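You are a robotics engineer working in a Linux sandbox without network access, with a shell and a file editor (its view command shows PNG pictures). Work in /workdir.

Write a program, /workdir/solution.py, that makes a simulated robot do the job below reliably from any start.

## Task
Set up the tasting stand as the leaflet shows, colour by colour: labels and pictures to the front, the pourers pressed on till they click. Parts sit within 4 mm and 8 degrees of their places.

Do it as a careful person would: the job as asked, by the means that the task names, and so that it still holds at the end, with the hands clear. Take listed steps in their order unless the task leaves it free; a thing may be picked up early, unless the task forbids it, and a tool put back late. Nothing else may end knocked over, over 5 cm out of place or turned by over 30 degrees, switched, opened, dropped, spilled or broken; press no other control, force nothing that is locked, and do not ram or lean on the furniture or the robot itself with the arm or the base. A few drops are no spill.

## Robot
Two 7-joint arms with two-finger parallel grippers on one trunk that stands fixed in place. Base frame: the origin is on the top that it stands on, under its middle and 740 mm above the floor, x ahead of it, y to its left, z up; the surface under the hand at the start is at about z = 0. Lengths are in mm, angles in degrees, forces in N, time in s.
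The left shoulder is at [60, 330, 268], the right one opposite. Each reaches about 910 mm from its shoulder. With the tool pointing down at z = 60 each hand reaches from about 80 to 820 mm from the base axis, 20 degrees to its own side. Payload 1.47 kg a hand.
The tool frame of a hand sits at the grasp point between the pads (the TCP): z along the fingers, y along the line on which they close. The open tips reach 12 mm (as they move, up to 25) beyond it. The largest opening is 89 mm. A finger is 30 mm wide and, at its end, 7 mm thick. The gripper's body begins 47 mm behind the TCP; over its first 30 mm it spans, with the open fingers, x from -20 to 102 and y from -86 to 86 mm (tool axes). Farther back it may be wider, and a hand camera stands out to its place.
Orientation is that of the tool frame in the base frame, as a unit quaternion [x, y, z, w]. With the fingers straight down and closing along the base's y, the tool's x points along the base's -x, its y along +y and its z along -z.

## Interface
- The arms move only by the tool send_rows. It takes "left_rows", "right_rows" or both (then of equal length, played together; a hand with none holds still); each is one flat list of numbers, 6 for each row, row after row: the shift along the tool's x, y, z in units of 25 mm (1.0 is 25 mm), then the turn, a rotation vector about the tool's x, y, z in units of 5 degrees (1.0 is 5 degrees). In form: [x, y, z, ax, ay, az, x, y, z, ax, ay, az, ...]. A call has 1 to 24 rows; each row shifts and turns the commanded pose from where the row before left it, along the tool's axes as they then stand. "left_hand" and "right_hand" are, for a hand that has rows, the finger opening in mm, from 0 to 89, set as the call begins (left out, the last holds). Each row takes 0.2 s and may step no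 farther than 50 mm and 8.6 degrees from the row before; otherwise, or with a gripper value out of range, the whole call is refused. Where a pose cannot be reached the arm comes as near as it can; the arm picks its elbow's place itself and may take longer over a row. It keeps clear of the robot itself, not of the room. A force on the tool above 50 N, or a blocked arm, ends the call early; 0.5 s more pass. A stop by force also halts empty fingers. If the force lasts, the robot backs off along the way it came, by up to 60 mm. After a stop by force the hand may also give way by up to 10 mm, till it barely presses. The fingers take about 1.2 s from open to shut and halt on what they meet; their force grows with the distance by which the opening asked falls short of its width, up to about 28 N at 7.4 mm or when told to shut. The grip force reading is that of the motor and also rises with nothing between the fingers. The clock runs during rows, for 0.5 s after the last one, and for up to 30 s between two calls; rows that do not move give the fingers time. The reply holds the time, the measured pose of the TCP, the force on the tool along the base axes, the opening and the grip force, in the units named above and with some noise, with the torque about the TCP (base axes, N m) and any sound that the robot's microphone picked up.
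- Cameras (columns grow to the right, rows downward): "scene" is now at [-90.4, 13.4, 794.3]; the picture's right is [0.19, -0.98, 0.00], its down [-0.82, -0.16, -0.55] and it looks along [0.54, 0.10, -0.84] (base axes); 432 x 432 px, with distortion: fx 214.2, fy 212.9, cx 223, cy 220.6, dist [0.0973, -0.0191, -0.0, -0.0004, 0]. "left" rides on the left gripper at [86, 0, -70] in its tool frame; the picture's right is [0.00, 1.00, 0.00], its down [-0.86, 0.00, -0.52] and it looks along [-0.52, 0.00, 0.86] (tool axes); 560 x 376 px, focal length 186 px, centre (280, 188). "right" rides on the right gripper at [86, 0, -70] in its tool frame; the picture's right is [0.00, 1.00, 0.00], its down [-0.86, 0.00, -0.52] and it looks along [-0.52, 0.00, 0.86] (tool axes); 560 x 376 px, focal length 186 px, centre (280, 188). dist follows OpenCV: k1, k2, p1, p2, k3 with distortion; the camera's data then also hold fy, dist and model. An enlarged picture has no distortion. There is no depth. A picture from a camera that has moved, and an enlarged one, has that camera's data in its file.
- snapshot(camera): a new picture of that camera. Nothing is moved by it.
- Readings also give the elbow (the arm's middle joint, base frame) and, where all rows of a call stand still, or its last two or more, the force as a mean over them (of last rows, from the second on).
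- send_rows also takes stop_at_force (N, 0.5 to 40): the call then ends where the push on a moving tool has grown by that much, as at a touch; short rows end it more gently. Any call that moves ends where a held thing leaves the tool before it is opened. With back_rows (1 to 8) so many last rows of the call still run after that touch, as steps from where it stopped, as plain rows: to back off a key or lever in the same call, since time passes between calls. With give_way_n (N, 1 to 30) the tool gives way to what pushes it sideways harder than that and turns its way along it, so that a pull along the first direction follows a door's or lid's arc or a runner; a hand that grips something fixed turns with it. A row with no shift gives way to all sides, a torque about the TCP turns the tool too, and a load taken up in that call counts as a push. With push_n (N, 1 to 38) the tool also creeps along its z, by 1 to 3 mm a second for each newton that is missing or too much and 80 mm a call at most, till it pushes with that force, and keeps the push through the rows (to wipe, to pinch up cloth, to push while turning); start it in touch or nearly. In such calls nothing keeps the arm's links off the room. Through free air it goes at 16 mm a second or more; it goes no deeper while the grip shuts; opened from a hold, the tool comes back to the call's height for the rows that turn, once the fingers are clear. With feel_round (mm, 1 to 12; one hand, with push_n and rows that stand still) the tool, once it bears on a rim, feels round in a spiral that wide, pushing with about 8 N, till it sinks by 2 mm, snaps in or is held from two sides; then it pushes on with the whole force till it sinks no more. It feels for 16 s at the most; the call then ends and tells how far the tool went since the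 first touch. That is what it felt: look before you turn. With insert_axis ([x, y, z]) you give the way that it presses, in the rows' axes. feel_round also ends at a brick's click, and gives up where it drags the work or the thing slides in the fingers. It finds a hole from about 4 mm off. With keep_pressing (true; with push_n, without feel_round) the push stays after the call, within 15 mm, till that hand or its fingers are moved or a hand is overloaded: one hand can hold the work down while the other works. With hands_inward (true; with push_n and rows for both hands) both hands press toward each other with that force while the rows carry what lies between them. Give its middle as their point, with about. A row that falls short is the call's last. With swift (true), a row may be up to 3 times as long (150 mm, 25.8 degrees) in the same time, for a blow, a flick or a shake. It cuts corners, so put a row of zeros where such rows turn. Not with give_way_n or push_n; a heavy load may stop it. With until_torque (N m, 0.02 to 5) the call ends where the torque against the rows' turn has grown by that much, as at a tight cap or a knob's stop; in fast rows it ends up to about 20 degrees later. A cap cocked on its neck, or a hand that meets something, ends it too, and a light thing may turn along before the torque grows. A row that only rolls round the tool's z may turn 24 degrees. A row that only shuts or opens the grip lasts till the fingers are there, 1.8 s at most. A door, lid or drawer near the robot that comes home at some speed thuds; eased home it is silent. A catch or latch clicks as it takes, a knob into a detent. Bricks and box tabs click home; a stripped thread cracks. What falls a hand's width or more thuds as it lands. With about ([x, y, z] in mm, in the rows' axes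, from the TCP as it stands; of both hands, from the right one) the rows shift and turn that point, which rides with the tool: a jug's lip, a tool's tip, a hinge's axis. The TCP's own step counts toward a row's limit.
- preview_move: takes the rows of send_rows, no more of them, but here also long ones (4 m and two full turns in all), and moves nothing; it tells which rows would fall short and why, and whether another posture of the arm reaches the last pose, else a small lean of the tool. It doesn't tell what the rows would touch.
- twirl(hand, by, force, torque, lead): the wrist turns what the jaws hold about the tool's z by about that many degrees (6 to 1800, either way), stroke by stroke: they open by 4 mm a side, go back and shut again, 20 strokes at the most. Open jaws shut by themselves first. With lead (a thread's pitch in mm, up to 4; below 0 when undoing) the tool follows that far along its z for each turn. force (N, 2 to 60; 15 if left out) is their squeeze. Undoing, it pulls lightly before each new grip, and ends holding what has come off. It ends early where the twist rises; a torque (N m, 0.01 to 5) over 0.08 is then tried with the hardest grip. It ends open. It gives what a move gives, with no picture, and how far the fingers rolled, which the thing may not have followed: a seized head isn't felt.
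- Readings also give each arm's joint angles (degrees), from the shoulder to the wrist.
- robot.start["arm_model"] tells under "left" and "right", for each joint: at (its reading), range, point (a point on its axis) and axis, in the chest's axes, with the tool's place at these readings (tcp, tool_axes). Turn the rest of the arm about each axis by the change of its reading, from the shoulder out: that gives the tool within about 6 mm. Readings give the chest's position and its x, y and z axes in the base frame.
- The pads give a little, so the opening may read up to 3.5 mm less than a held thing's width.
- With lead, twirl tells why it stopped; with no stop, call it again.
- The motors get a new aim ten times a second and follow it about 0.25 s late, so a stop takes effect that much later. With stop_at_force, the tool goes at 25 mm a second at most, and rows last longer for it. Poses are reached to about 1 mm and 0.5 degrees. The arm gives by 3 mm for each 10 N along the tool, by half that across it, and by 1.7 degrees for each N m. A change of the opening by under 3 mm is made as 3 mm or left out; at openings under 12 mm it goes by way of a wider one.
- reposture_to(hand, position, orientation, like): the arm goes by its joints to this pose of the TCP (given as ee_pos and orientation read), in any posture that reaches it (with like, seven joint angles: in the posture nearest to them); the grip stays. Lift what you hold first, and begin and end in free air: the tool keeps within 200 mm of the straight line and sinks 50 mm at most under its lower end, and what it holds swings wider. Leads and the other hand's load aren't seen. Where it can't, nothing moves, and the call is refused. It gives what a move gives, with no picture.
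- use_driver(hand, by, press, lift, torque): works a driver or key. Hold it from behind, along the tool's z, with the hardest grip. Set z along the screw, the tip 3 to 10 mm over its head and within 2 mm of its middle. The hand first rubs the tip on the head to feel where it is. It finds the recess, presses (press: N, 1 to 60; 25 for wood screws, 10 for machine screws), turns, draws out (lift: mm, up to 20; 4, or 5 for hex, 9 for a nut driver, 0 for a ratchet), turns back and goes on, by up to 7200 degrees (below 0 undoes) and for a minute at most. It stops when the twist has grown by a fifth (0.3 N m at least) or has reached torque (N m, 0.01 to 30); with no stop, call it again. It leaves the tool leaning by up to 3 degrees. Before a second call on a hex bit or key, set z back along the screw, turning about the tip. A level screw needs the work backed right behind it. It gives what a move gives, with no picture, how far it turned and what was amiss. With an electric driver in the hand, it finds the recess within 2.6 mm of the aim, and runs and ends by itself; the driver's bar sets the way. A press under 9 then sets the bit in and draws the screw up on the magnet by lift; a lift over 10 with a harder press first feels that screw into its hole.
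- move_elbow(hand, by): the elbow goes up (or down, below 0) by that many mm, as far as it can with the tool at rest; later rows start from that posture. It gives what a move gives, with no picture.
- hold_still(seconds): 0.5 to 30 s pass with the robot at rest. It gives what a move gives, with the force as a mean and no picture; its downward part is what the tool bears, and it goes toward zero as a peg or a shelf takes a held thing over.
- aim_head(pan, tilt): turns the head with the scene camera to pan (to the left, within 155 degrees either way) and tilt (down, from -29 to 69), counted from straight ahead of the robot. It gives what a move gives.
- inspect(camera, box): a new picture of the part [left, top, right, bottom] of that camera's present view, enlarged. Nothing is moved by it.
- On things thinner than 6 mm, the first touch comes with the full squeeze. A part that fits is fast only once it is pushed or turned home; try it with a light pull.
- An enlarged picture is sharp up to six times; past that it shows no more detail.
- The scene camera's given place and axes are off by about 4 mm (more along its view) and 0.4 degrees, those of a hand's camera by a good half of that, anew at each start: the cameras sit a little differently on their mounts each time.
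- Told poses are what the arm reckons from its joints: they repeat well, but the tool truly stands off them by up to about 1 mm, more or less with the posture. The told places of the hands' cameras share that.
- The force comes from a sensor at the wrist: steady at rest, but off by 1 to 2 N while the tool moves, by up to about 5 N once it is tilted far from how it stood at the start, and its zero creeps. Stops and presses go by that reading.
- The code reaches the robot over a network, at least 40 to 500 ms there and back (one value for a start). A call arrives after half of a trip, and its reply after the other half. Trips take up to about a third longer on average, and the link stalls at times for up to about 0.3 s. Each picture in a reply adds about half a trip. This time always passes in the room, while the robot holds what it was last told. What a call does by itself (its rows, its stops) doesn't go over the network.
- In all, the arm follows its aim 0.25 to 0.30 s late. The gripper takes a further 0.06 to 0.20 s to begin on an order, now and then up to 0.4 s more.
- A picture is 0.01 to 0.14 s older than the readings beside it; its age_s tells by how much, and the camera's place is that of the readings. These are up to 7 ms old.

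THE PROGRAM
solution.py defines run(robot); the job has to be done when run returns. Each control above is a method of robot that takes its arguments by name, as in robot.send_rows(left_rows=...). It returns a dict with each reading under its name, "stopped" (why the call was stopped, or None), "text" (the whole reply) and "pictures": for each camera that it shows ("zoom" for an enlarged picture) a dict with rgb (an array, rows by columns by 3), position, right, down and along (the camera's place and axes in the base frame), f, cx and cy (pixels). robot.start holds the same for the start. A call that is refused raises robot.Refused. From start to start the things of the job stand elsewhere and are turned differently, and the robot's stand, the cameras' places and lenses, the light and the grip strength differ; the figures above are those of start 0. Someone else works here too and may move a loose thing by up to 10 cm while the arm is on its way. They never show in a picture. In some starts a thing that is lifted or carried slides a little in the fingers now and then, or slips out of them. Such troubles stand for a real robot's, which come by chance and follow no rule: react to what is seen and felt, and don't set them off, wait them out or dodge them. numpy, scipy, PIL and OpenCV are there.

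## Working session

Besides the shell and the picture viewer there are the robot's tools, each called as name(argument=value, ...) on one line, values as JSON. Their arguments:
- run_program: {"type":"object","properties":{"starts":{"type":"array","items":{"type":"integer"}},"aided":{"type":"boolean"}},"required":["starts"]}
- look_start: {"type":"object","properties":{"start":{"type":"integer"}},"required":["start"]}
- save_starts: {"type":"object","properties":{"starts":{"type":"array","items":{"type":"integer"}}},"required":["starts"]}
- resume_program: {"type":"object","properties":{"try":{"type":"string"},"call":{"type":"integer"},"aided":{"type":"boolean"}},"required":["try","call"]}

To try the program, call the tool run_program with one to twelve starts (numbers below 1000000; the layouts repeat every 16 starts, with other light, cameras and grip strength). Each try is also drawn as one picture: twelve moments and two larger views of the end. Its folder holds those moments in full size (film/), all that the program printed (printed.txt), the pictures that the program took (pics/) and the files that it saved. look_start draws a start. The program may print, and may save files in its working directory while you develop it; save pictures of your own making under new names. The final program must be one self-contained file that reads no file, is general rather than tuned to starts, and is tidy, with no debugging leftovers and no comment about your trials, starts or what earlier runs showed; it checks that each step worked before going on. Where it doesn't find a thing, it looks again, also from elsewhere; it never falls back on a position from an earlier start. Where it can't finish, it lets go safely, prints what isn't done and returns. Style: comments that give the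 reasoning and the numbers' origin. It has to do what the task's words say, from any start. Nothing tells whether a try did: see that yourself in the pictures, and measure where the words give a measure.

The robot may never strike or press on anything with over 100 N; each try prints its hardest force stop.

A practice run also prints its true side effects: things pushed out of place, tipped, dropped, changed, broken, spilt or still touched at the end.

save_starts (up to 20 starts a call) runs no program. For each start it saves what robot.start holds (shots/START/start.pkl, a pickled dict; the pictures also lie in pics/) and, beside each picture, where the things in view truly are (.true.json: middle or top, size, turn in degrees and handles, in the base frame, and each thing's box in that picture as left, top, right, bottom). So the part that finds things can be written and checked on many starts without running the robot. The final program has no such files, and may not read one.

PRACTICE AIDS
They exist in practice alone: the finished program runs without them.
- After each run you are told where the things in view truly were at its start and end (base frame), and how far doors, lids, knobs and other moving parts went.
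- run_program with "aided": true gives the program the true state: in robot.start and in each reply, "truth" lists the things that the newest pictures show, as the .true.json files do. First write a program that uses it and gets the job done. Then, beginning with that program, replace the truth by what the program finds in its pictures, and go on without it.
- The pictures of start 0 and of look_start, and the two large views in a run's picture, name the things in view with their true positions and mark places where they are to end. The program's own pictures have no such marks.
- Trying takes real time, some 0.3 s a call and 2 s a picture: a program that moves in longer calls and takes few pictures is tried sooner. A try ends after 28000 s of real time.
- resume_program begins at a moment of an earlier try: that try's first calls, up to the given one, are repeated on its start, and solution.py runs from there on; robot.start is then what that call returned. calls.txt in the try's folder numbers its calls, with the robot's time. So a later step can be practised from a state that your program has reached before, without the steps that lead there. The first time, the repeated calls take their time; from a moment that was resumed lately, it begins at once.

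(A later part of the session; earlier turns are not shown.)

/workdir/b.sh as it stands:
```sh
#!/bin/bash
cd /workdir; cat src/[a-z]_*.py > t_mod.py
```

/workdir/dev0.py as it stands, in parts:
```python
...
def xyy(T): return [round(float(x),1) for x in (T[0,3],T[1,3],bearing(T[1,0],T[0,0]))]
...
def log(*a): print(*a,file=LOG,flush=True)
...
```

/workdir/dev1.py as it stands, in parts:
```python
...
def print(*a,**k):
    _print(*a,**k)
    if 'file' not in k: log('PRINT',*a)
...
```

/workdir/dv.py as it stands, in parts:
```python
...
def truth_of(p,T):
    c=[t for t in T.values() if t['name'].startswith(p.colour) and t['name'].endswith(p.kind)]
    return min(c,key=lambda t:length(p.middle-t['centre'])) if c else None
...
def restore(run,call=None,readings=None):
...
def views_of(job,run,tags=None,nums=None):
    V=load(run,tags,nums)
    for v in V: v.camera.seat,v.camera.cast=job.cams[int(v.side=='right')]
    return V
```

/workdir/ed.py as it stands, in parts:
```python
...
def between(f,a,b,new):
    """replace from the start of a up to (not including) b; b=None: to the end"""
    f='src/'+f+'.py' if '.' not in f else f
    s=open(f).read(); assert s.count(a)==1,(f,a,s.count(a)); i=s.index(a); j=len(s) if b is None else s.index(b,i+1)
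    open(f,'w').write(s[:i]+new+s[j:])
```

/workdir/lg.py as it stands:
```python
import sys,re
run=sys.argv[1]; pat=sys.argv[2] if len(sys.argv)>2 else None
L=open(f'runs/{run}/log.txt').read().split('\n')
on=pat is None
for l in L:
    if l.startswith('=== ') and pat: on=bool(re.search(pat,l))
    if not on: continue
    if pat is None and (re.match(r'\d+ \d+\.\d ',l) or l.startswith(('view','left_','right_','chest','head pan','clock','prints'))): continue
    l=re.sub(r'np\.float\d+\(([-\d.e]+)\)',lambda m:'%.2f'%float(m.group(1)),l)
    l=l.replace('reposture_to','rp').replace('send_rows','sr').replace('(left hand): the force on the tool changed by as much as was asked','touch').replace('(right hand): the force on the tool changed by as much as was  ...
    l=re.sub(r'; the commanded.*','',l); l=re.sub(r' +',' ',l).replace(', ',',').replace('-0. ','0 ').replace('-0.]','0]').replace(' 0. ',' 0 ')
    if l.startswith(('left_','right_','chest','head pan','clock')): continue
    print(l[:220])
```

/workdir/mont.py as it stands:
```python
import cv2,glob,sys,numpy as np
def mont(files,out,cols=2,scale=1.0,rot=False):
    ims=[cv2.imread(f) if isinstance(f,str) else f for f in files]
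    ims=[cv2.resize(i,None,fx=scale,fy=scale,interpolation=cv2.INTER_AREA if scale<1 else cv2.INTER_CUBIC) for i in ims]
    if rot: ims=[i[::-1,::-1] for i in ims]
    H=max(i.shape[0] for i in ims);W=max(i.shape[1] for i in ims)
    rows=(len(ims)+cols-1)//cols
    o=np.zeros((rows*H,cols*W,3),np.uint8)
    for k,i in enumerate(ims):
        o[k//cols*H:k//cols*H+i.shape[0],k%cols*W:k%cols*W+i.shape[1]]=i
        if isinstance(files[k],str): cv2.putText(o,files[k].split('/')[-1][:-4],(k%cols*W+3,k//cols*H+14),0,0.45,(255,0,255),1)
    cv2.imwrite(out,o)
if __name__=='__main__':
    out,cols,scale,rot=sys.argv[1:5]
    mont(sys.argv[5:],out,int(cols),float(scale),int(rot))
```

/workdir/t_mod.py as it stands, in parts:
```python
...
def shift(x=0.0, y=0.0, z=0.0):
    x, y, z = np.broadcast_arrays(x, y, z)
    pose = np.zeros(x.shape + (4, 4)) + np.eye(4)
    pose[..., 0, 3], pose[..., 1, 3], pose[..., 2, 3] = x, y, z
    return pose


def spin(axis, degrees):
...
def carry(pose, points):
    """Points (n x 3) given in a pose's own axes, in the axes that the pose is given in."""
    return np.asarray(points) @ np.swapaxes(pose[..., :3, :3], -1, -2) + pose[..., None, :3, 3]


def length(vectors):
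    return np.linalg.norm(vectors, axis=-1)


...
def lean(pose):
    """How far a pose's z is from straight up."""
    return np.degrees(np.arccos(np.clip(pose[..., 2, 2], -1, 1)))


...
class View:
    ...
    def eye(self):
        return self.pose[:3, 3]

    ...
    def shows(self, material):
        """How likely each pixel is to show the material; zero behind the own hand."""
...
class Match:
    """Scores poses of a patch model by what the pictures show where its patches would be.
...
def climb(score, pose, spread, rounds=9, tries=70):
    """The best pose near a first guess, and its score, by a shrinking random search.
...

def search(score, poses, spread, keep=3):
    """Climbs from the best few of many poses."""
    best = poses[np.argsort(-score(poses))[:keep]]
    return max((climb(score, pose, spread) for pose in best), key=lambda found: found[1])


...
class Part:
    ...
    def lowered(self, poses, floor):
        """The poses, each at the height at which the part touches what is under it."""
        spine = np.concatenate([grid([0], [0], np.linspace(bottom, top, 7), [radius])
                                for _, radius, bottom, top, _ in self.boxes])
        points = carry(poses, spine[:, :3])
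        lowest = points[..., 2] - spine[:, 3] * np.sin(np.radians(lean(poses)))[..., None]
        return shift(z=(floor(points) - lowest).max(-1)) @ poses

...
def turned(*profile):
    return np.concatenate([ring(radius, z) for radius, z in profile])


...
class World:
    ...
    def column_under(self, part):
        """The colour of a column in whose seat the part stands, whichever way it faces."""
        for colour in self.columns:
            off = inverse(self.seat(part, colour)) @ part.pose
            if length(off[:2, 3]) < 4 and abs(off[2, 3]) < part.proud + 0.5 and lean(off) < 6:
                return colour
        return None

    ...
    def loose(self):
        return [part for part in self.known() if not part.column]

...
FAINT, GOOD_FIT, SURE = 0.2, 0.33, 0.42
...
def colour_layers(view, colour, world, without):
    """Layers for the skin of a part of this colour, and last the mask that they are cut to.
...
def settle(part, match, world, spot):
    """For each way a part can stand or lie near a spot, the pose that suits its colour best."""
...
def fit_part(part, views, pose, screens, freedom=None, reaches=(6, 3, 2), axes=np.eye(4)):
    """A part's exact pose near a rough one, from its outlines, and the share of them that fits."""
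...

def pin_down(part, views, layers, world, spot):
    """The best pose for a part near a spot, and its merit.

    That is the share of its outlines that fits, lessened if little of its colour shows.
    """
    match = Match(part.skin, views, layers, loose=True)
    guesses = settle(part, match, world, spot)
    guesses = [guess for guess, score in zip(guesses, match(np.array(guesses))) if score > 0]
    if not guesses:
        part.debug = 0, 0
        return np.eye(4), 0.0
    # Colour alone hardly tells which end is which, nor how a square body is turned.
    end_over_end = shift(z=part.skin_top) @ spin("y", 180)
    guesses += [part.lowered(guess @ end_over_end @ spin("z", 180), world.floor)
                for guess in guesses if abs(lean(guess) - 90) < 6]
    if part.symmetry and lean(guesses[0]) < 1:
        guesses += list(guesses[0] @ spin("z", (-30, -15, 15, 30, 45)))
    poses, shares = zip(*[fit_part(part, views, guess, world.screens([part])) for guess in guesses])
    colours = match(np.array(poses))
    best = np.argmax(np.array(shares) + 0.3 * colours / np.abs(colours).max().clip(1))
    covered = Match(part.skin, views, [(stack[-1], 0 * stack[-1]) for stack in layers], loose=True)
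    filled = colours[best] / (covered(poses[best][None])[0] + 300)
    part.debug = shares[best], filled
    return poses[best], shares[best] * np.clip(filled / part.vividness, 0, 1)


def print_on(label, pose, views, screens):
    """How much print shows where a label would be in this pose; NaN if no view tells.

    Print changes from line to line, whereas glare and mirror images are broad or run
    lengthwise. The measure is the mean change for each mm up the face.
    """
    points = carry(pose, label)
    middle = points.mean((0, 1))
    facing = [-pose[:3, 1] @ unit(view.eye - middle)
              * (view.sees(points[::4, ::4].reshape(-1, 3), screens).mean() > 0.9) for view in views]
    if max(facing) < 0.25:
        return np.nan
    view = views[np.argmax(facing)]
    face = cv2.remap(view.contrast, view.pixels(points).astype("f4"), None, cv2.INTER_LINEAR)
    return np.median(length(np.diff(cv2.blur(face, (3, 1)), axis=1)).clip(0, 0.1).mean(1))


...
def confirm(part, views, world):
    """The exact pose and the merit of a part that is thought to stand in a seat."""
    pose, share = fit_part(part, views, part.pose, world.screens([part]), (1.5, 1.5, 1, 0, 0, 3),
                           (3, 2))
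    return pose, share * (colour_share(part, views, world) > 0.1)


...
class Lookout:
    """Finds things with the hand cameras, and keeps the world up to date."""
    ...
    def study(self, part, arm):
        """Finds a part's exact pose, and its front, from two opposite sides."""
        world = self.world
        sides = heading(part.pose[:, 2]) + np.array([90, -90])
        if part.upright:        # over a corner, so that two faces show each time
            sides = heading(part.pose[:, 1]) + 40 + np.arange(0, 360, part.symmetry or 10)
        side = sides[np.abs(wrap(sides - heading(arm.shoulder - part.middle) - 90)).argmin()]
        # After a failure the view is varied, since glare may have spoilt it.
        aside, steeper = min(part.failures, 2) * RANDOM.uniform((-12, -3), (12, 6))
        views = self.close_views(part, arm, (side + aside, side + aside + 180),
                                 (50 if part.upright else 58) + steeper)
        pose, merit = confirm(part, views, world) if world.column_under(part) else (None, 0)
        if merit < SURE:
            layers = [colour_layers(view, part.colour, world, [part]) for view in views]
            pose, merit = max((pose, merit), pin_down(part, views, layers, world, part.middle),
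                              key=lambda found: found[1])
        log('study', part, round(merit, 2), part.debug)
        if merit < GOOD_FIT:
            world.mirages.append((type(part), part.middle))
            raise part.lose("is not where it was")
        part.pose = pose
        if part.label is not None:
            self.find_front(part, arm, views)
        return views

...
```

```bash
cd /workdir; export OMP_NUM_THREADS=1; python lg.py 026_start0 "green bottle" | cut -c1-200 | head -120
```

```text
=== advance green bottle call 111 view 20 cpu 77
112 147.8 rp left [430.1,306.3,198.2] F [-0.3,-0.7,-0.5] w 88.8 0.1 [21,-12,-5,135,-25,66,-58] dq 0 
view 20 study green bottle
114 151.1 rp left [426.5,358.1,197.6] F [0.7,0.5,-0.3] w 88.8 0.1 [-16,-14,-1,138,24,64,64] dq 1 
view 21 study green bottle
study green bottle 0.35 (0.35,0.43)
prints [0.01 nan 0.032 nan]
116 153.7 rp left [469.3,337.2,193.5] F [-0.3,1.0,0.7] w 88.8 0.1 [-9,15,4,104,7,91,14] dq 0 
view 22 study green bottle
prints [0.01 0.012 0.032 nan]
118 157.8 rp left [413.3,315.1,199.4] F [0.6,-0.8,-1.0] w 88.8 0.1 [3,-33,3,157,-11,40,-144] dq 2 
view 23 study green bottle
prints [0.01 0.012 0.032 0.019]
120 163.1 rp left [412.9,361.4,193.1] F [1.4,0.1,-0.9] w 88.8 0.1 [6,-23,-26,148,26,54,77] dq 0 
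view 24 study green bottle
prints [0.01 0.012 0.05 0.019]
 studied err [ 0 -11.2 0 ] tilt 0/0 yaw -158/-125
 plan left cost 1.0 w 36 open 54 tilt 0 tcp [0 0 86.] goal [477. 101. 14.] lean 0
122 164.7 sr left [412.9,361.4,193.1] F [1.4,0.2,-1.0] w 54.0 0.0 [6,-23,-26,148,26,54,77] {'left_hand': 54.0} 
123 166.3 rp left [428.9,321.7,180.7] F [0.1,-0.2,0.0] w 54.0 0.0 [1,-16,0,142,0,54,113] dq 0 
view 25 glance 
gone [(0.41,'green bottle'),(0.76,'yellow cup'),(0.86,'orange cup')] 6
view 26 take green bottle
hover 0.41 [ 0.9 2.8 0.1 0 0 -0.2]
126 168.2 sr left [428.7,321.2,165.5] F [0.2,-0.2,0.0] w 54.0 0.2 [1,-15,0,143,0,52,114] {} 
 off [-0.3 -0.4 -0.3]
127 171.8 sr left [429.8,321.1,95.2] F [0.0,-0.1,-0.2] w 54.0 0.1 [1,-6,0,148,0,38,114] {'stop_at_force': 8} 
 off [ 0.8 -0.5 -0.1]
128 173.0 sr left [430.3,321.3,96.0] F [1.9,0.1,1.8] w 43.5 27.8 [1,-6,0,148,0,37,114] {'left_hand': 27.0} 
129 174.3 sr left [429.6,321.3,95.2] F [0.9,0.2,0.3] w 45.2 1.0 [1,-6,0,148,0,38,114] {'left_hand': 45.0} 
130 176.1 sr left [428.9,321.3,175.5] F [0.7,-0.2,0.2] w 45.2 0.1 [1,-16,1,142,0,53,114] {} 
 off [-0.6 0 0.3]
BACK OUT
131 178.2 sr left [428.8,321.5,224.7] F [0.0,0.1,-0.3] w 45.2 0.1 [0,-19,1,137,0,62,114] {} 
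 off [-0.1 0.2 -0.8]
PRINT the green bottle was not between the fingers
132 181.2 rp left [438.4,258.3,237.3] F [-0.3,-0.6,-0.3] w 45.2 0.2 [19,-14,-1,130,-15,69,-2] dq 2 
133 182.8 sr left [438.3,258.3,237.2] F [-0.2,-0.5,-0.2] w 88.8 0.2 [19,-14,-1,130,-15,69,-2] {'left_hand': 89.0} 
view 27 look_round 
139 187.1 rp left [383.2,308.6,240.7] F [0.3,-1.0,-0.6] w 88.8 0.1 [24,-38,-16,149,-16,61,-146] dq 1 
view 28 look_round 
145 192.2 rp left [403.4,380.2,236.6] F [0.6,0.0,-0.5] w 88.8 0.0 [-3,-29,-12,144,9,60,40] dq 1 
view 29 look_round 
stock stand 0.81
gone [(0.55,'green tile'),(0.56,'orange tile'),(0.56,'yellow bottle')] 13
stock: missing []
=== advance green bottle call 344 view 76 cpu 101
345 501.1 rp left [429.7,306.9,242.3] F [-0.6,-0.7,-0.4] w 45.5 0.0 [22,-13,-6,129,-23,75,-58] dq 1 
346 502.1 rp left [430.1,306.6,197.5] F [-0.6,-0.9,-0.1] w 45.5 0.1 [22,-10,-6,134,-24,68,-56] dq 3 
view 76 study green bottle
348 505.5 rp left [424.0,358.0,197.3] F [0.5,0.2,-0.3] w 45.5 0.2 [-13,-16,-4,140,25,62,68] dq 2 
view 77 study green bottle
study green bottle 0.47 (0.47,0.35)
prints [ nan 0.009 nan 0.013]
350 508.8 rp left [467.6,313.2,194.5] F [-1.1,0.2,0.7] w 45.5 0.1 [6,15,1,104,-8,92,-13] dq 2 
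view 78 study green bottle
prints [0.012 0.009 nan 0.013]
352 512.3 rp left [410.9,384.4,188.1] F [1.3,0.0,-1.0] w 45.5 0.0 [-24,-23,-2,151,42,55,113] dq 0 
view 79 study green bottle
prints [0.012 0.009 0.064 0.013]
 studied err [ 0.3 -3. 0.8] tilt 0/0 yaw -111/-127
 plan left cost 1.2 w 36 open 54 tilt 0 tcp [ 0 0 86.] goal [476. 101. 14.] lean 0
354 513.5 sr left [410.8,384.3,188.0] F [1.1,0.0,-1.2] w 54.5 0.0 [-24,-23,-2,151,42,55,113] {'left_hand': 54.0} 
355 518.6 rp left [426.9,329.8,181.2] F [-0.3,-0.3,0.1] w 54.5 0.1 [1,-16,-1,142,0,54,-111] dq 1 
view 80 glance 
gone [(0.35,'orange bottle'),(0.42,'green bottle'),(0.48,'blue cup')] 7
view 81 take green bottle
hover 0.53 [-0.9 -1.6 0.1 0 0 -2.2]
358 520.6 sr left [427.0,331.2,165.9] F [-0.3,-0.1,0.1] w 54.5 0.1 [2,-15,-2,143,0,52,-115] {} 
 off [0.2 0.1 0.3]
359 524.2 sr left [426.8,330.7,95.2] F [-0.2,-0.3,0.1] w 54.5 0.0 [2,-6,-2,148,0,38,-116] {'stop_at_force': 8} 
 off [0 -0.4 0.1]
360 525.6 sr left [427.2,330.9,95.2] F [-0.8,-0.2,0.4] w 38.8 27.7 [2,-6,-2,149,-1,38,-115] {'left_hand': 27.0} 
361 527.1 sr left [427.2,330.9,95.2] F [-0.2,-0.3,0.2] w 45.2 0.0 [2,-6,-2,149,-1,38,-115] {'left_hand': 45.0} 
362 528.9 sr left [427.0,331.1,175.3] F [-0.2,-0.2,-0.1] w 45.2 0.2 [2,-16,-2,143,-1,53,-115] {} 
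 off [0 0.1 0.1]
BACK OUT
363 530.9 sr left [426.8,330.7,225.3] F [-0.2,-0.2,0.1] w 45.2 0.1 [2,-20,-2,137,-1,62,-115] {} 
 off [-0.2 -0.4 0 ]
PRINT the green bottle was not between the fingers
364 532.6 rp left [430.2,282.0,240.9] F [-0.6,-0.4,-0.1] w 45.2 0.0 [7,-17,4,132,-8,67,-72] dq 0 
365 534.0 sr left [430.2,282.1,240.7] F [-0.6,-0.4,-0.1] w 88.8 0.0 [7,-17,4,132,-8,67,-72] {'left_hand': 89.0} 
view 82 look_round 
371 539.8 rp left [380.7,345.3,240.6] F [0.2,-0.4,-0.4] w 88.8 0.1 [-23,-39,16,150,16,61,146] dq 1 
view 83 look_round 
377 543.3 rp left [456.5,370.3,240.4] F [-0.2,0.1,0.1] w 88.8 0.1 [-17,-9,8,123,7,72,41] dq 2 
view 84 look_round 
stock stand 0.76
gone [(0.44,'orange bottle'),(0.64,'green tile'),(0.65,'blue bottle')] 14
stock: missing []
=== advance green bottle call 382 view 85 cpu 105
383 548.7 rp left [423.0,297.6,195.6] F [-0.6,-1.0,-0.8] w 88.8 0.0 [4,-14,15,139,-26,63,-64] dq 2 
view 85 study green bottle
385 552.2 rp left [431.1,366.4,196.0] F [0.4,0.4,-0.4] w 88.8 0.0 [-13,-8,-6,132,25,70,53] dq 5 
view 86 study green bottle
study green bottle 0.62 (0.62,0.39)
prints [0.007 0.009 0.064 0.013]
 studied err [ 0.1 0.1 -0.4] tilt 0/0 yaw -124/-127
 plan left cost 1.1 w 36 open 54 tilt 0 tcp [0 0 86.] goal [476. 101. 14.] lean 0
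387 554.6 sr left [431.1,366.3,196.0] F [0.4,0.4,-0.3] w 54.0 0.0 [-13,-8,-6,132,25,70,53] {'left_hand': 54.0} 
388 555.9 rp left [426.6,332.0,180.3] F [-0.3,-0.2,-0.2] w 54.0 0.2 [-2,-16,1,142,1,55,55] dq 1 
view 87 glance 
gone [(0.35,'green bottle'),(0.37,'orange cup'),(0.55,'blue cup')] 5
view 88 take green bottle
hover 0.66 [-0.3 0.3 0.1 0 0. -1.1]
391 557.7 sr left [427.6,332.4,165.7] F [-0.2,-0.5,-0.2] w 54.0 0.0 [-2,-15,1,144,0,51,54] {} 
 off [0.4 0.3 0.3]
392 561.3 sr left [427.7,333.2,94.8] F [-0.2,-0.3,-0.1] w 54.0 0.0 [-2,-6,2,148,0,38,55] {'stop_at_force': 8} 
 off [ 0.5 1.1 -0.1]
393 562.7 sr left [428.0,333.2,95.0] F [0.2,-0.4,0.2] w 36.5 24.7 [-2,-6,2,148,0,38,55] {'left_hand': 27.0} 
394 564.9 sr left [427.4,332.9,180.8] F [-0.2,-0.5,-2.0] w 36.5 24.6 [-2,-16,2,142,0,54,55] {} 
 off [-0.7 -0.2 0.3]
395 567.0 rp left [379.7,197.8,368.5] F [0.1,-0.5,-1.7] w 36.5 24.4 [29,-25,-5,118,-2,87,121] dq 2 
396 568.6 rp left [475.6,102.6,164.5] F [-0.3,-0.3,-2.0] w 36.5 24.4 [29,5,-1,122,0,53,125] dq 0 
view 89 set_in green bottle
stand 0.85 [ 0.1 0.3 0 0 0 0 ]
398 569.9 sr left [477.3,102.3,147.4] F [-0.2,-0.4,-1.9] w 36.5 24.8 [30,7,-1,123,0,50,125] {} 
 off [0.7 0.2 1. ]
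view 90 look_in_hand green bottle
inhand 0.62 0.62 [ 0.5 -0.1 0.1 0 -0.1 0 ]
```

```bash
cd /workdir; export OMP_NUM_THREADS=1; python lg.py 026_start3 "yellow bottle" | cut -c1-170 | sed -n 1,110p
```

```text
=== advance yellow bottle call 160 view 34 cpu 76
161 247.6 rp left [367.6,493.9,141.5] F [0.1,0.2,0.0] w 45.6 0.1 [-26,-7,6,139,-16,61,12] dq 4 
view 34 study yellow bottle
163 251.3 rp left [348.0,526.5,146.5] F [0.3,0.0,0.1] w 45.6 0.0 [-27,-25,-12,158,9,35,130] dq 1 
view 35 study yellow bottle
study yellow bottle 0.62 (0.62,0.69)
prints [0.004 nan 0.004 0.021]
 studied err [0 -0.3 -1.1] tilt 90/90 yaw -34/175
 plan left cost 4.1 w 36 open 54 tilt 60 tcp [-13. 0 37.] goal [579. 484. 0.] lean 0
165 254.0 sr left [348.1,526.5,146.4] F [0.0,-0.4,0.2] w 54.5 0.1 [-27,-25,-12,158,9,35,129] {'left_hand': 54.0} 
166 256.4 rp left [366.1,349.0,226.3] F [0.2,0.2,0.2] w 54.5 0.0 [-4,-24,-17,142,22,75,57] dq 0 
167 258.1 rp left [353.0,499.9,84.1] F [0.1,0.1,0.3] w 54.5 0.2 [-19,7,-24,136,26,64,25] dq 4 
view 36 glance 
gone [(0.74,'yellow bottle'),(0.77,'yellow cup')] 2
view 37 take yellow bottle
hover 0.56 [0 0.6 -0.3 0.3 0 0. ]
170 260.6 sr left [352.7,499.8,68.6] F [-0.2,0.0,0.6] w 54.5 0.1 [-19,9,-23,137,27,61,24] {} 
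 off [-0.3 0.2 -0.4]
171 262.9 sr left [353.1,499.3,30.3] F [0.0,0.2,0.5] w 54.5 0.1 [-24,15,-18,136,31,57,19] {'stop_at_force': 8} 
 off [-0.5 -0.3 0.2]
172 264.5 sr left [353.1,499.2,30.4] F [-0.4,-0.6,1.3] w 36.0 25.3 [-24,15,-18,136,31,57,19] {'left_hand': 27.0} 
173 266.3 sr left [352.0,498.4,84.0] F [-0.1,0.2,-1.8] w 36.0 25.5 [-23,6,-20,136,25,64,25] {} 
 off [-0.3 -0.9 -0.3]
174 268.0 rp left [365.2,348.5,225.8] F [0.1,0.5,-1.4] w 36.0 25.1 [-4,-24,-17,142,22,75,57] dq 1 
175 270.3 rp left [506.6,554.5,123.7] F [0.3,-0.2,-1.5] w 36.0 26.1 [-10,4,-17,143,-6,8,33] dq 1 
176 272.6 rp left [565.6,483.2,101.5] F [0.3,0.0,-1.9] w 36.0 25.3 [-20,31,-13,144,-36,-59,10] dq 2 
177 274.1 sr left [565.9,483.9,61.6] F [0.0,-0.2,-1.7] w 36.0 25.4 [-20,40,-12,141,-32,-64,8] {} 
 off [ 0.1 0.4 -0.8]
view 38 look_in_hand yellow bottle
inhand 0.53 0.6 [-1.7 -0.1 0.5 0 0.3 0 ]
 held err [ 0.2 -0.1 -0.7] tilt 0/0 yaw 0/91
179 276.5 sr left [566.1,483.7,46.8] F [0.1,-0.1,-1.5] w 36.0 25.1 [-20,43,-12,140,-31,-65,7] {} 
 off [0.3 0.2 0.4]
180 279.3 sr left [565.9,483.5,36.1] F [0.1,-0.1,0.4] w 36.0 24.4 [-20,45,-11,139,-30,-66,6] {'stop_at_force': 4} stopped in row 10 touch
 off [ 0.1 0 3.7]
short -0.2
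181 280.7 sr left [565.9,483.5,36.0] F [0.4,0.0,0.2] w 45.6 0.1 [-20,45,-11,139,-30,-66,6] {'left_hand': 45.0} 
182 282.7 sr left [565.4,483.1,115.4] F [-0.2,-0.1,0.2] w 45.6 0.1 [-20,28,-13,145,-37,-56,11] {} 
 off [-0.5 -0.5 -0.6]
=== advance yellow bottle call 182 view 39 cpu 78
183 284.1 rp left [565.1,483.4,216.0] F [0.2,-0.2,0.0] w 45.6 0.1 [-8,9,-29,144,-54,-43,29] dq 1 
184 287.3 rp left [588.0,458.8,189.0] F [0.3,0.2,0.2] w 45.6 0.0 [4,20,-11,99,-20,68,-68] dq 2 
view 39 study yellow bottle
186 291.6 rp left [535.8,472.9,183.7] F [0.2,0.1,0.0] w 45.6 0.0 [-4,-4,-15,137,28,26,80] dq 8 
view 40 study yellow bottle
study yellow bottle 0.58 (0.58,0.63)
prints [ nan nan 0.005 0.015]
188 295.6 rp left [568.6,483.1,191.1] F [0.2,0.4,0.2] w 45.6 0.1 [-10,19,-6,98,0,70,-16] dq 1 
view 41 study yellow bottle
prints [0.064 nan 0.005 0.015]
 studied err [-0.6 0.3 -0.8] tilt 0/0 yaw 91/91
 plan left cost 1.0 w 36 open 54 tilt 0 tcp [0 0 86.] goal [366. 159. 14.] lean 0
190 297.2 sr left [568.4,482.9,190.8] F [0.3,0.1,0.4] w 53.5 0.0 [-10,19,-6,98,0,70,-16] {'left_hand': 54.0} 
191 299.9 rp left [578.1,483.4,170.8] F [0.2,-0.1,0.2] w 53.5 0.0 [-17,16,1,106,0,58,-105] dq 1 
view 42 glance 
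gone [(0.6,'green cup'),(0.65,'yellow cup'),(0.72,'yellow bottle')] 3
view 43 take yellow bottle
hover 0.63 [-0.2 0 -0.1 0 0 0.2]
194 302.4 sr left [579.3,483.7,156.4] F [0.1,0.2,0.5] w 53.5 0.1 [-17,18,1,107,0,56,-106] {} 
 off [0.7 0.5 0.6]
195 306.2 sr left [577.7,482.9,85.0] F [0.0,-0.1,0.4] w 53.5 0.0 [-17,24,1,111,0,46,-105] {'stop_at_force': 8} 
 off [-0.9 -0.3 -0.3]
196 307.7 sr left [578.1,483.0,85.5] F [0.5,0.2,1.1] w 36.0 24.9 [-17,24,1,110,-1,46,-105] {'left_hand': 27.0} 
197 310.1 sr left [578.2,483.0,171.4] F [0.1,0.1,-1.6] w 36.0 24.8 [-18,17,1,105,0,59,-105] {} 
 off [-0.5 0 0.4]
198 315.6 rp left [366.5,159.7,165.1] F [0.2,0.3,-1.6] w 36.0 25.0 [18,-19,11,146,4,52,128] dq 1 
view 44 set_in yellow bottle
stand 0.81 [-0.1 0 0 0 0 0 ]
200 317.2 sr left [366.2,160.2,146.8] F [0.0,0.0,-1.1] w 36.0 24.4 [18,-17,11,148,4,49,128] {} 
 off [-0.1 0.4 0.3]
view 45 look_in_hand yellow bottle
inhand 0.36 0.41 [-8.5 -0.2 -1.7 0 7.6 0 ]
 held err [ 0.2 0.1 24.3] tilt 0/2 yaw -78/-78
202 319.8 sr left [366.7,159.3,130.3] F [0.3,0.2,-1.4] w 36.0 24.6 [18,-15,12,150,4,45,128] {} 
 off [ 0.4 -0.5 -0.2]
203 321.7 sr left [366.7,159.1,125.6] F [1.0,0.3,-1.7] w 36.0 24.6 [18,-14,12,150,4,44,128] {'stop_at_force': 4} stopped in row 6 touch
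 off [ 0.4 -0.7 29.1]
view 46 look_in_hand yellow bottle
inhand 0.43 0.44 [-3. -0.1 -1.5 0 3. 0 ]
 held err [-0.2 -0.2 24.1] tilt 0/1 yaw -78/-78
short 25.1
205 339.5 sr left [366.4,159.0,125.1] F [-3.0,0.9,7.9] w 36.0 25.2 [17,-14,12,150,5,44,127] {'push_n': 10,'feel_round': 4,'insert_axis': [0.003113021070911259,-0.00251282
felt ['the left tool went since the first touch: [-0.4,0.6,-0.5]']
view 47 look_in_hand yellow bottle
inhand 0.44 0.46 [-2.5 -0.1 -1.3 0 2.9 0 ]
 held err [-0.7 -0.3 24.6] tilt 0/1 yaw -79/-79
short 24.6
207 341.9 sr left [366.0,160.7,161.6] F [0.0,0.2,-1.6] w 36.0 24.9 [17,-19,12,147,4,51,128] {} 
 off [-0.3 0.9 -3.9]
view 48 set_in yellow bottle
stand 0.81 [ 0.1 0.1 0 0 0 0 ]
209 343.4 sr left [366.8,159.3,147.2] F [0.1,-0.1,-1.3] w 36.0 25.3 [17,-17,12,148,5,48,127] {} 
 off [ 0.5 -0.4 0.7]
view 49 look_in_hand yellow bottle
inhand 0.38 0.41 [-3. -0.2 -1.9 0 2.5 0 ]
 held err [-0.2 0 24.7] tilt 0/0 yaw -78/-78
211 346.0 sr left [366.3,159.8,130.5] F [0.0,0.1,-1.7] w 36.0 24.7 [16,-15,13,149,4,45,128] {} 
 off [0 0.1 0 ]
212 348.0 sr left [366.5,159.6,125.0] F [0.1,0.2,-1.4] w 36.0 25.3 [16,-14,13,150,4,44,128] {'stop_at_force': 4} stopped in row 6 touch
 off [ 0.2 -0.1 28.5]
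view 50 look_in_hand yellow bottle
inhand 0.45 0.46 [-2.1 -0.1 -1.3 0 2.5 0 ]
 held err [-0.6 -0.5 24.5] tilt 0/1 yaw -78/-78
short 24.5
214 365.8 sr left [365.8,159.6,124.5] F [-3.3,-1.0,7.5] w 36.0 25.5 [16,-14,14,150,5,44,128] {'push_n': 10,'feel_round': 4,'insert_axis': [-0.004674098156061277,0.0037620
felt ['the left tool went since the first touch: [-1.7,0.6,-0.5]']
view 51 look_in_hand yellow bottle
inhand 0.41 0.46 [-2. -0.1 -1.3 0 3. 0 ]
 held err [-0.2 0.4 24. ] tilt 0/1 yaw -77/-77
short 24.0
```

```bash
cd /workdir; export OMP_NUM_THREADS=1; cat sv.py; python lg.py 026_start3 "yellow bottle" | cut -c1-170 | sed -n 135,190p; python sv.py 026_start3 3 43 44 45 46 24 25
```

```text
import sys,pickle,cv2
from mont import mont
run=sys.argv[1]; cols=int(sys.argv[2]); ims=[]
for n in sys.argv[3:]:
    d=pickle.load(open(f'runs/{run}/views/{int(n):03d}.pkl','rb')); im=cv2.imdecode(d['picture']['rgb'],1)[...,::-1]
    im=cv2.resize(im,(560,376),interpolation=cv2.INTER_AREA); cv2.putText(im,n+' '+d['tag'],(3,14),0,0.45,(255,0,255),1); ims.append(im)
mont(ims,'v/a.png',cols,0.85 if cols>2 else 1)
 off [-1.5 1.2 -4.8]
BACK OUT
226 396.5 sr left [364.7,161.0,210.6] F [-0.1,-0.1,-1.7] w 36.0 25.0 [14,-23,14,142,6,61,126] {} 
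 off [-0.2 -0.1 -0.1]
227 402.0 rp left [578.6,483.2,150.6] F [-0.2,-0.1,-1.5] w 36.0 24.8 [-19,18,3,107,-1,55,-104] dq 3 
228 403.6 sr left [577.6,483.0,111.6] F [0.2,0.1,-1.1] w 36.0 25.2 [-17,21,1,110,0,49,-106] {} 
 off [-0.8 -0.1 -0.1]
view 56 look_in_hand yellow bottle
inhand 0.33 0.4 [ 1.3 -0.1 -0.3 0 0.5 0 ]
 held err [-1.4 0.1 23.1] tilt 0/0 yaw 91/91
230 405.9 sr left [581.7,483.9,109.9] F [-6.9,-2.5,20.8] w 36.0 25.0 [-17,22,1,109,0,49,-105] {} 
 off [ 3.3 0.8 14.2]
231 407.4 sr left [581.9,483.7,109.9] F [-0.8,-0.5,1.2] w 36.0 24.5 [-17,22,1,109,0,50,-105] {'stop_at_force': 4} stopped in row 4 touch
 off [ 3.5 0.6 28.2]
short 24.2
PRINT the yellow bottle came down on something
232 409.6 sr left [581.2,483.4,159.5] F [0.1,-0.3,-1.7] w 36.0 25.0 [-17,18,1,106,0,56,-105] {} 
 off [-0.7 -0.3 -0.4]
233 412.8 sr left [580.6,483.1,109.6] F [0.0,0.0,-1.2] w 36.0 24.9 [-17,22,1,109,-1,49,-105] {'stop_at_force': 4} stopped in row 9 touch
 off [ -0.6 -0.3 109.6]
234 414.0 sr left [580.9,483.1,109.8] F [0.0,0.0,0.5] w 45.6 0.0 [-17,22,1,109,-1,49,-105] {'left_hand': 45.0} 
235 415.9 sr left [581.3,483.0,190.1] F [-0.1,0.0,0.7] w 45.6 0.0 [-18,16,1,103,0,61,-105] {} 
 off [ 0.3 -0.1 0.3]
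PRINT the yellow bottle had to be let go
PRINT the yellow bottle doesn't go into its seat
236 417.6 rp left [598.8,437.9,240.7] F [-0.3,-0.4,0.6] w 45.6 0.0 [-11,16,4,94,-11,72,-72] dq 0 
237 419.1 sr left [598.8,438.0,240.4] F [-0.3,-0.3,0.5] w 88.8 0.0 [-11,16,4,94,-11,72,-72] {'left_hand': 89.0} 
view 57 look_round 
243 423.4 rp left [489.8,505.3,227.3] F [0.1,-0.4,0.5] w 88.8 0.0 [-3,-12,-24,134,18,42,-141] dq 0 
view 58 look_round 
249 430.5 rp left [580.9,481.1,245.5] F [-0.1,0.1,0.6] w 88.8 0.0 [-2,13,-14,98,0,68,75] dq 1 
view 59 look_round 
gone [(0.65,'yellow cup'),(0.74,'blue cup'),(0.94,'orange cup')] 5
stock: missing []
=== advance yellow bottle call 325 view 77 cpu 89
326 567.2 rp left [572.1,445.8,285.4] F [-0.3,-0.4,0.4] w 45.6 0.1 [12,14,-17,92,-18,82,-21] dq 1 
327 568.5 rp left [572.2,442.9,184.8] F [-0.1,-0.1,0.9] w 45.6 0.0 [12,18,-17,103,-19,67,-17] dq 2 
view 77 study yellow bottle
329 572.3 rp left [583.1,477.4,191.6] F [-0.2,-0.3,0.3] w 45.6 0.1 [-14,14,-5,107,10,57,108] dq 0 
view 78 study yellow bottle
study yellow bottle 0.53 (0.53,0.34)
prints [0.064 nan nan 0.015]
 studied err [-0.9 0.2 -0.6] tilt 0/0 yaw 92/91
 plan left cost 1.0 w 36 open 54 tilt 0 tcp [ 0 0 86.] goal [367. 160. 14.] lean 0
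331 574.7 sr left [583.0,477.1,191.3] F [-0.3,-0.1,0.4] w 53.5 0.0 [-14,14,-5,107,10,57,108] {'left_hand': 54.0} 
332 576.3 rp left [577.9,483.3,171.3] F [-0.1,-0.4,0.3] w 53.5 0.1 [-15,16,-2,106,1,58,74] dq 2 
view 79 glance 
gone [(0.34,'yellow bottle'),(0.58,'yellow cup'),(0.62,'green cup')] 3
view 80 take yellow bottle
hover 0.67 [-0.1 -0.1 -0.1 0 0 -0.4]
335 578.8 sr left [578.0,483.1,156.6] F [-0.4,-0.2,0.7] w 53.5 0.2 [-15,17,-2,107,1,56,74] {} 
 off [-0.2 0 0.5]
336 582.5 sr left [578.4,482.6,85.9] F [-0.1,0.3,0.6] w 53.5 0.0 [-14,24,-2,111,1,46,75] {'stop_at_force': 8} 
 off [ 0.2 -0.5 0.3]
337 584.1 sr left [578.0,482.5,85.4] F [-0.5,-0.1,0.8] w 36.0 24.7 [-14,23,-2,111,1,46,75] {'left_hand': 27.0} 
338 586.5 sr left [577.8,483.5,171.3] F [-0.6,0.1,-1.4] w 36.0 24.4 [-14,16,-3,106,0,58,75] {} 
```

View /workdir/v/a.png

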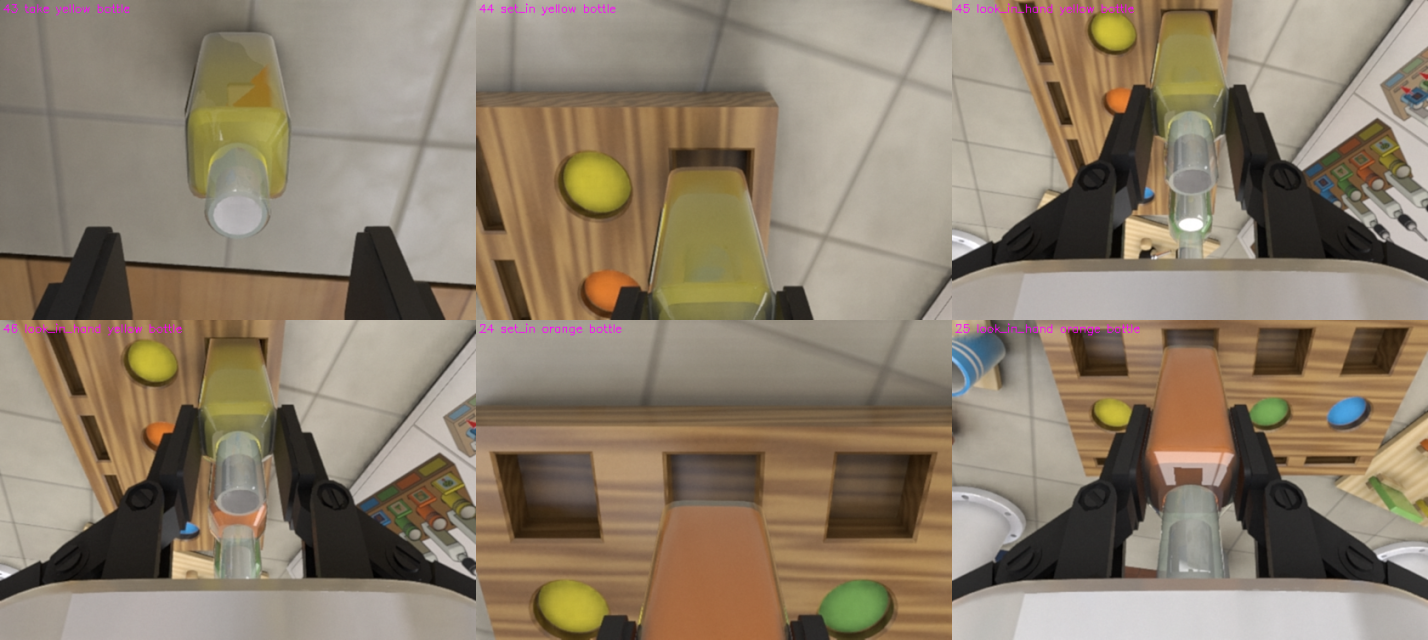

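```bash
cd /workdir; export OMP_NUM_THREADS=1; ls runs | tr '\n' ' '; df -h . | tail -1; cat > bs.py <<'E'
# benchmark of Lookout.study's pose search
import sys,re; from dv import *
def cases(run):
    L=open(f'runs/{run}/log.txt').read().split('\n')
    for i,l in enumerate(L):
        m=re.match(r'=== advance (\w+) (\w+) call (\d+) view (\d+)',l)
        if not m: continue
        job=restore(run,int(m[3])); n=int(m[4]); V=views_of(job,run,['study'],(n,n+1))
        if len(V)<2: continue
        c=[p for p in job.world.loose() if str(p)==m[1]+' '+m[2]]
        mid=np.mean([v.eye for v in V],0); p=min(c,key=lambda p:length((p.middle-mid)[:2]))
        t=truth_of(p,V[1].truth)
        if t is None or length(p.middle-t['centre'])>30: continue
        yield job,p,V,t,n
def err(p,pose,t):
    d=length(carry(pose,[(0,0,p.height/2)])[0]-t['centre']); a=abs(lean(pose)-t['tilt'])
    if p.symmetry and t['tilt']<5: a=max(a,abs((xyy(pose)[2]-t['yaw']+p.symmetry/2)%p.symmetry-p.symmetry/2))
    return d,a
if __name__=='__main__':
  for run in sys.argv[1:]:
    E=[]; t0=time.process_time()
    for job,p,V,t,n in cases(run):
        w=job.world
        if hasattr(t_mod,'locate'): pose,merit=locate(p,V,w)
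        else: pose,merit=pin_down(p,V,[colour_layers(v,p.colour,w,[p]) for v in V],w,p.middle)
        d,a=err(p,pose,t); E.append((d,a,merit))
        if d>2 or a>4 or merit<0.45: print('  ',run,n,p,'err %.1f %.0f merit %.2f'%(d,a,merit),'prior %.1f %.0f'%err(p,p.pose,t),'tilt',t['tilt'])
    print(run,len(E),np.mean(E,0).round(2),'%.1f s each'%((time.process_time()-t0)/len(E)),flush=True)
E
(python bs.py 021_start4 021_start7 021_start12 022_start6 022_start11 025_start2 > /tmp/o1 2>&1 &  python bs.py 025_start14 025_start9 026_start0 026_start13 026_start1 026_start3 > /tmp/o2 2>&1; wait); cat /tmp/o1 /tmp/o2
```

```text
002_start1 003_start0 004_start0 005_start0 006_start0 007_start0 007_start1 007_start2 007_start3 007_start4 007_start5 007_start6 007_start7 008_start2 009_start0 010_start12 011_start2 012_start0 012_start10 012_start15 012_start3 012_start5 012_start6 012_start9 013_start1 013_start3 014_start1 014_start3 015_start1 015_start3 016_start4 016_start7 016_start8 017_start4 018_start7 019_start4 020_start4 021_start11 021_start12 021_start13 021_start14 021_start2 021_start4 021_start6 021_start7 022_start11 022_start13 022_start2 022_start6 023_start11 024_start11 025_start0 025_start14 025_start2 025_start9 026_start0 026_start1 026_start13 026_start3 sim0 sim10 sim15 sim2 sim5 sim6 sim9 /dev/vda        252G  4.8G   77G   6% /
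   021_start4 27 orange bottle err 0.9 10 merit 0.48 prior 0.6 0 tilt 0
   021_start4 50 blue bottle err 2.1 1 merit 0.57 prior 1.5 0 tilt 90
   021_start4 124 black pourer err 454.2 0 merit 0.00 prior 2.5 0 tilt 0
021_start4 24 [19.78  0.69  0.63] 0.5 s each
021_start7 20 [0.63 0.29 0.62] 0.4 s each
   021_start12 95 black pourer err 411.4 0 merit 0.00 prior 2.1 0 tilt 0
   021_start12 122 orange cup err 2.2 0 merit 0.76 prior 1.9 0 tilt 85
021_start12 20 [21.34  0.47  0.59] 0.4 s each
   022_start6 34 orange bottle err 2.3 1 merit 0.56 prior 3.7 1 tilt 90
   022_start6 98 black pourer err 377.4 0 merit 0.00 prior 2.3 0 tilt 0
   022_start6 108 black pourer err 105.4 107 merit 0.01 prior 1.8 0 tilt 0
022_start6 23 [21.79  5.26  0.57] 0.4 s each
   022_start11 20 yellow bottle err 0.7 10 merit 0.54 prior 1.0 0 tilt 0
   022_start11 67 black pourer err 107.6 90 merit 0.06 prior 1.9 0 tilt 0
022_start11 19 [6.42 5.51 0.61] 0.4 s each
025_start2 20 [0.62 0.48 0.67] 0.4 s each
   025_start14 25 yellow bottle err 1.3 5 merit 0.53 prior 1.1 2 tilt 0
   025_start14 32 orange bottle err 1.3 8 merit 0.49 prior 0.6 3 tilt 0
025_start14 17 [0.71 0.95 0.62] 0.4 s each
   025_start9 20 orange cup err 2.2 0 merit 0.78 prior 1.2 1 tilt 85
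   025_start9 41 yellow bottle err 2.3 1 merit 0.48 prior 2.7 0 tilt 90
   025_start9 72 blue bottle err 2.3 1 merit 0.59 prior 1.7 0 tilt 90
   025_start9 123 black pourer err 352.4 0 merit 0.00 prior 3.3 0 tilt 0
   025_start9 169 yellow tile err 0.8 1 merit 0.43 prior 0.2 1 tilt 0
025_start9 22 [17.    0.4   0.58] 0.5 s each
   026_start0 20 green bottle err 11.2 34 merit 0.35 prior 0.8 2 tilt 0
   026_start0 30 yellow bottle err 2.0 1 merit 0.62 prior 1.8 1 tilt 90
   026_start0 76 green bottle err 1.1 9 merit 0.54 prior 0.7 0 tilt 0
026_start0 22 [1.43 2.46 0.62] 0.5 s each
026_start13 19 [0.72 0.28 0.64] 0.4 s each
026_start1 17 [0.54 0.26 0.66] 0.4 s each
   026_start3 164 orange tile err 0.4 1 merit 0.44 prior 0.9 1 tilt 0
026_start3 20 [0.95 0.52 0.62] 0.4 s each
```

```bash
cd /workdir; export OMP_NUM_THREADS=1; python sv.py 026_start0 3 20 21 76 77 85 86
```

```text
(no output)
```

View /workdir/v/a.png

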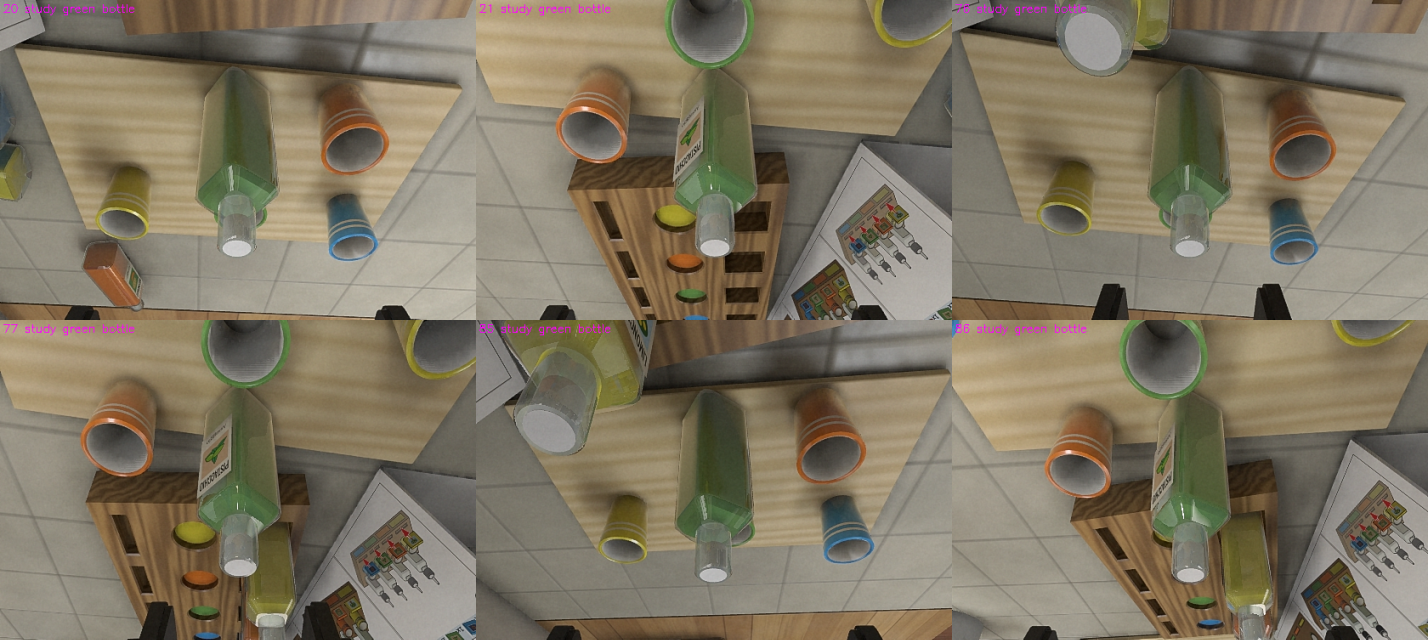

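```bash
cd /workdir; export OMP_NUM_THREADS=1; cat > /tmp/e.py <<'E'
import sys; sys.path.insert(0,'/workdir'); from ed import *
between('e_find','def pin_down(','def print_on(','''def pin_down(part, views, layers, world, spot):
    """The best pose for a part near a spot, and its merit.

    That is the share of its outlines that fits, lessened if little of its colour shows.
    """
    match, screens = Match(part.skin, views, layers, loose=True), world.screens([part])
    guesses = settle(part, match, world, spot) + [part.pose] * (part.pose is not None)
    guesses = [guess for guess, score in zip(guesses, match(np.array(guesses))) if score > 0]
    if not guesses:
        part.debug = 0, 0
        return np.eye(4), 0.0
    # Colour alone hardly tells which end is which, nor how a square body is turned.
    end_over_end = shift(z=part.skin_top) @ spin("y", 180)
    guesses += [part.lowered(guess @ end_over_end @ spin("z", 180), world.floor)
                for guess in guesses if abs(lean(guess) - 90) < 6]
    if part.symmetry and lean(guesses[0]) < 1:
        guesses += list(guesses[0] @ spin("z", (-30, -15, 15, 30, 45)))
    poses, shares = zip(*[fit_part(part, views, guess, screens) for guess in guesses])
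    colours = match(np.array(poses))
    best = np.argmax(np.array(shares) + 0.3 * colours / np.abs(colours).max().clip(1))
    pose, share = poses[best], shares[best]
    if part.symmetry and lean(pose) < 1:    # glass has edges side by side, on which a fit may catch
        pose, share = best_fit(fit_part(part, views, guess, screens, reaches=(3, 2))
                               for guess in pose @ spin("z", (0, -6, 6, -12, 12)))
    covered = Match(part.skin, views, [(stack[-1], 0 * stack[-1]) for stack in layers], loose=True)
    filled = colours[best] / (covered(pose[None])[0] + 300)
    part.debug = share, filled
    return pose, share * np.clip(filled / part.vividness, 0, 1)


def locate(part, views, world):
    """The exact pose and the merit of a part, from close views of where it is thought to be."""
    seated = confirm(part, views, world) if world.column_under(part) else (part.pose, 0.0)
    if seated[1] > SURE:
        return seated
    layers = [colour_layers(view, part.colour, world, [part]) for view in views]
    return best_fit([seated, pin_down(part, views, layers, world, part.middle)])


''')
between('h_look','        pose, merit = confirm(part, views, world) if world',"        log('study'",'''        pose, merit = locate(part, views, world)
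''')
sub('c_view','''def search(score, poses, spread, keep=3):
    """Climbs from the best few of many poses."""
    best = poses[np.argsort(-score(poses))[:keep]]
    return max((climb(score, pose, spread) for pose in best), key=lambda found: found[1])
''','''def best_fit(fits):
    """The best of several (pose, score) pairs."""
    return max(fits, key=lambda fit: fit[1])


def search(score, poses, spread, keep=3):
    """Climbs from the best few of many poses."""
    return best_fit(climb(score, pose, spread) for pose in poses[np.argsort(-score(poses))[:keep]])
''')
E
python /tmp/e.py; ./b.sh; (python bs.py 021_start4 021_start7 021_start12 022_start6 022_start11 025_start2 > /tmp/o1 2>&1 &  python bs.py 025_start14 025_start9 026_start0 026_start13 026_start1 026_start3 > /tmp/o2 2>&1; wait); cat /tmp/o1 /tmp/o2
```

```text
   021_start4 50 blue bottle err 2.1 1 merit 0.57 prior 1.5 0 tilt 90
021_start4 24 [0.92 0.32 0.67] 0.6 s each
021_start7 20 [0.63 0.31 0.62] 0.5 s each
   021_start12 122 orange cup err 2.2 0 merit 0.76 prior 1.9 0 tilt 85
021_start12 20 [0.82 0.45 0.63] 0.6 s each
   022_start6 34 orange bottle err 2.3 1 merit 0.56 prior 3.7 1 tilt 90
022_start6 23 [0.91 0.62 0.64] 0.5 s each
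022_start11 19 [0.8  0.38 0.65] 0.5 s each
025_start2 20 [0.64 0.44 0.67] 0.5 s each
025_start14 17 [0.69 0.32 0.62] 0.5 s each
   025_start9 20 orange cup err 2.1 0 merit 0.79 prior 1.2 1 tilt 85
   025_start9 41 yellow bottle err 2.1 1 merit 0.51 prior 2.7 0 tilt 90
   025_start9 72 blue bottle err 2.3 1 merit 0.59 prior 1.7 0 tilt 90
   025_start9 169 yellow tile err 0.8 1 merit 0.44 prior 0.2 1 tilt 0
025_start9 22 [1.04 0.34 0.61] 0.6 s each
   026_start0 30 yellow bottle err 2.0 1 merit 0.62 prior 1.8 1 tilt 90
026_start0 22 [0.94 0.54 0.63] 0.7 s each
026_start13 19 [0.72 0.33 0.64] 0.6 s each
026_start1 17 [0.55 0.26 0.65] 0.5 s each
   026_start3 164 orange tile err 0.4 1 merit 0.44 prior 0.9 1 tilt 0
026_start3 20 [0.95 0.41 0.62] 0.6 s each
```

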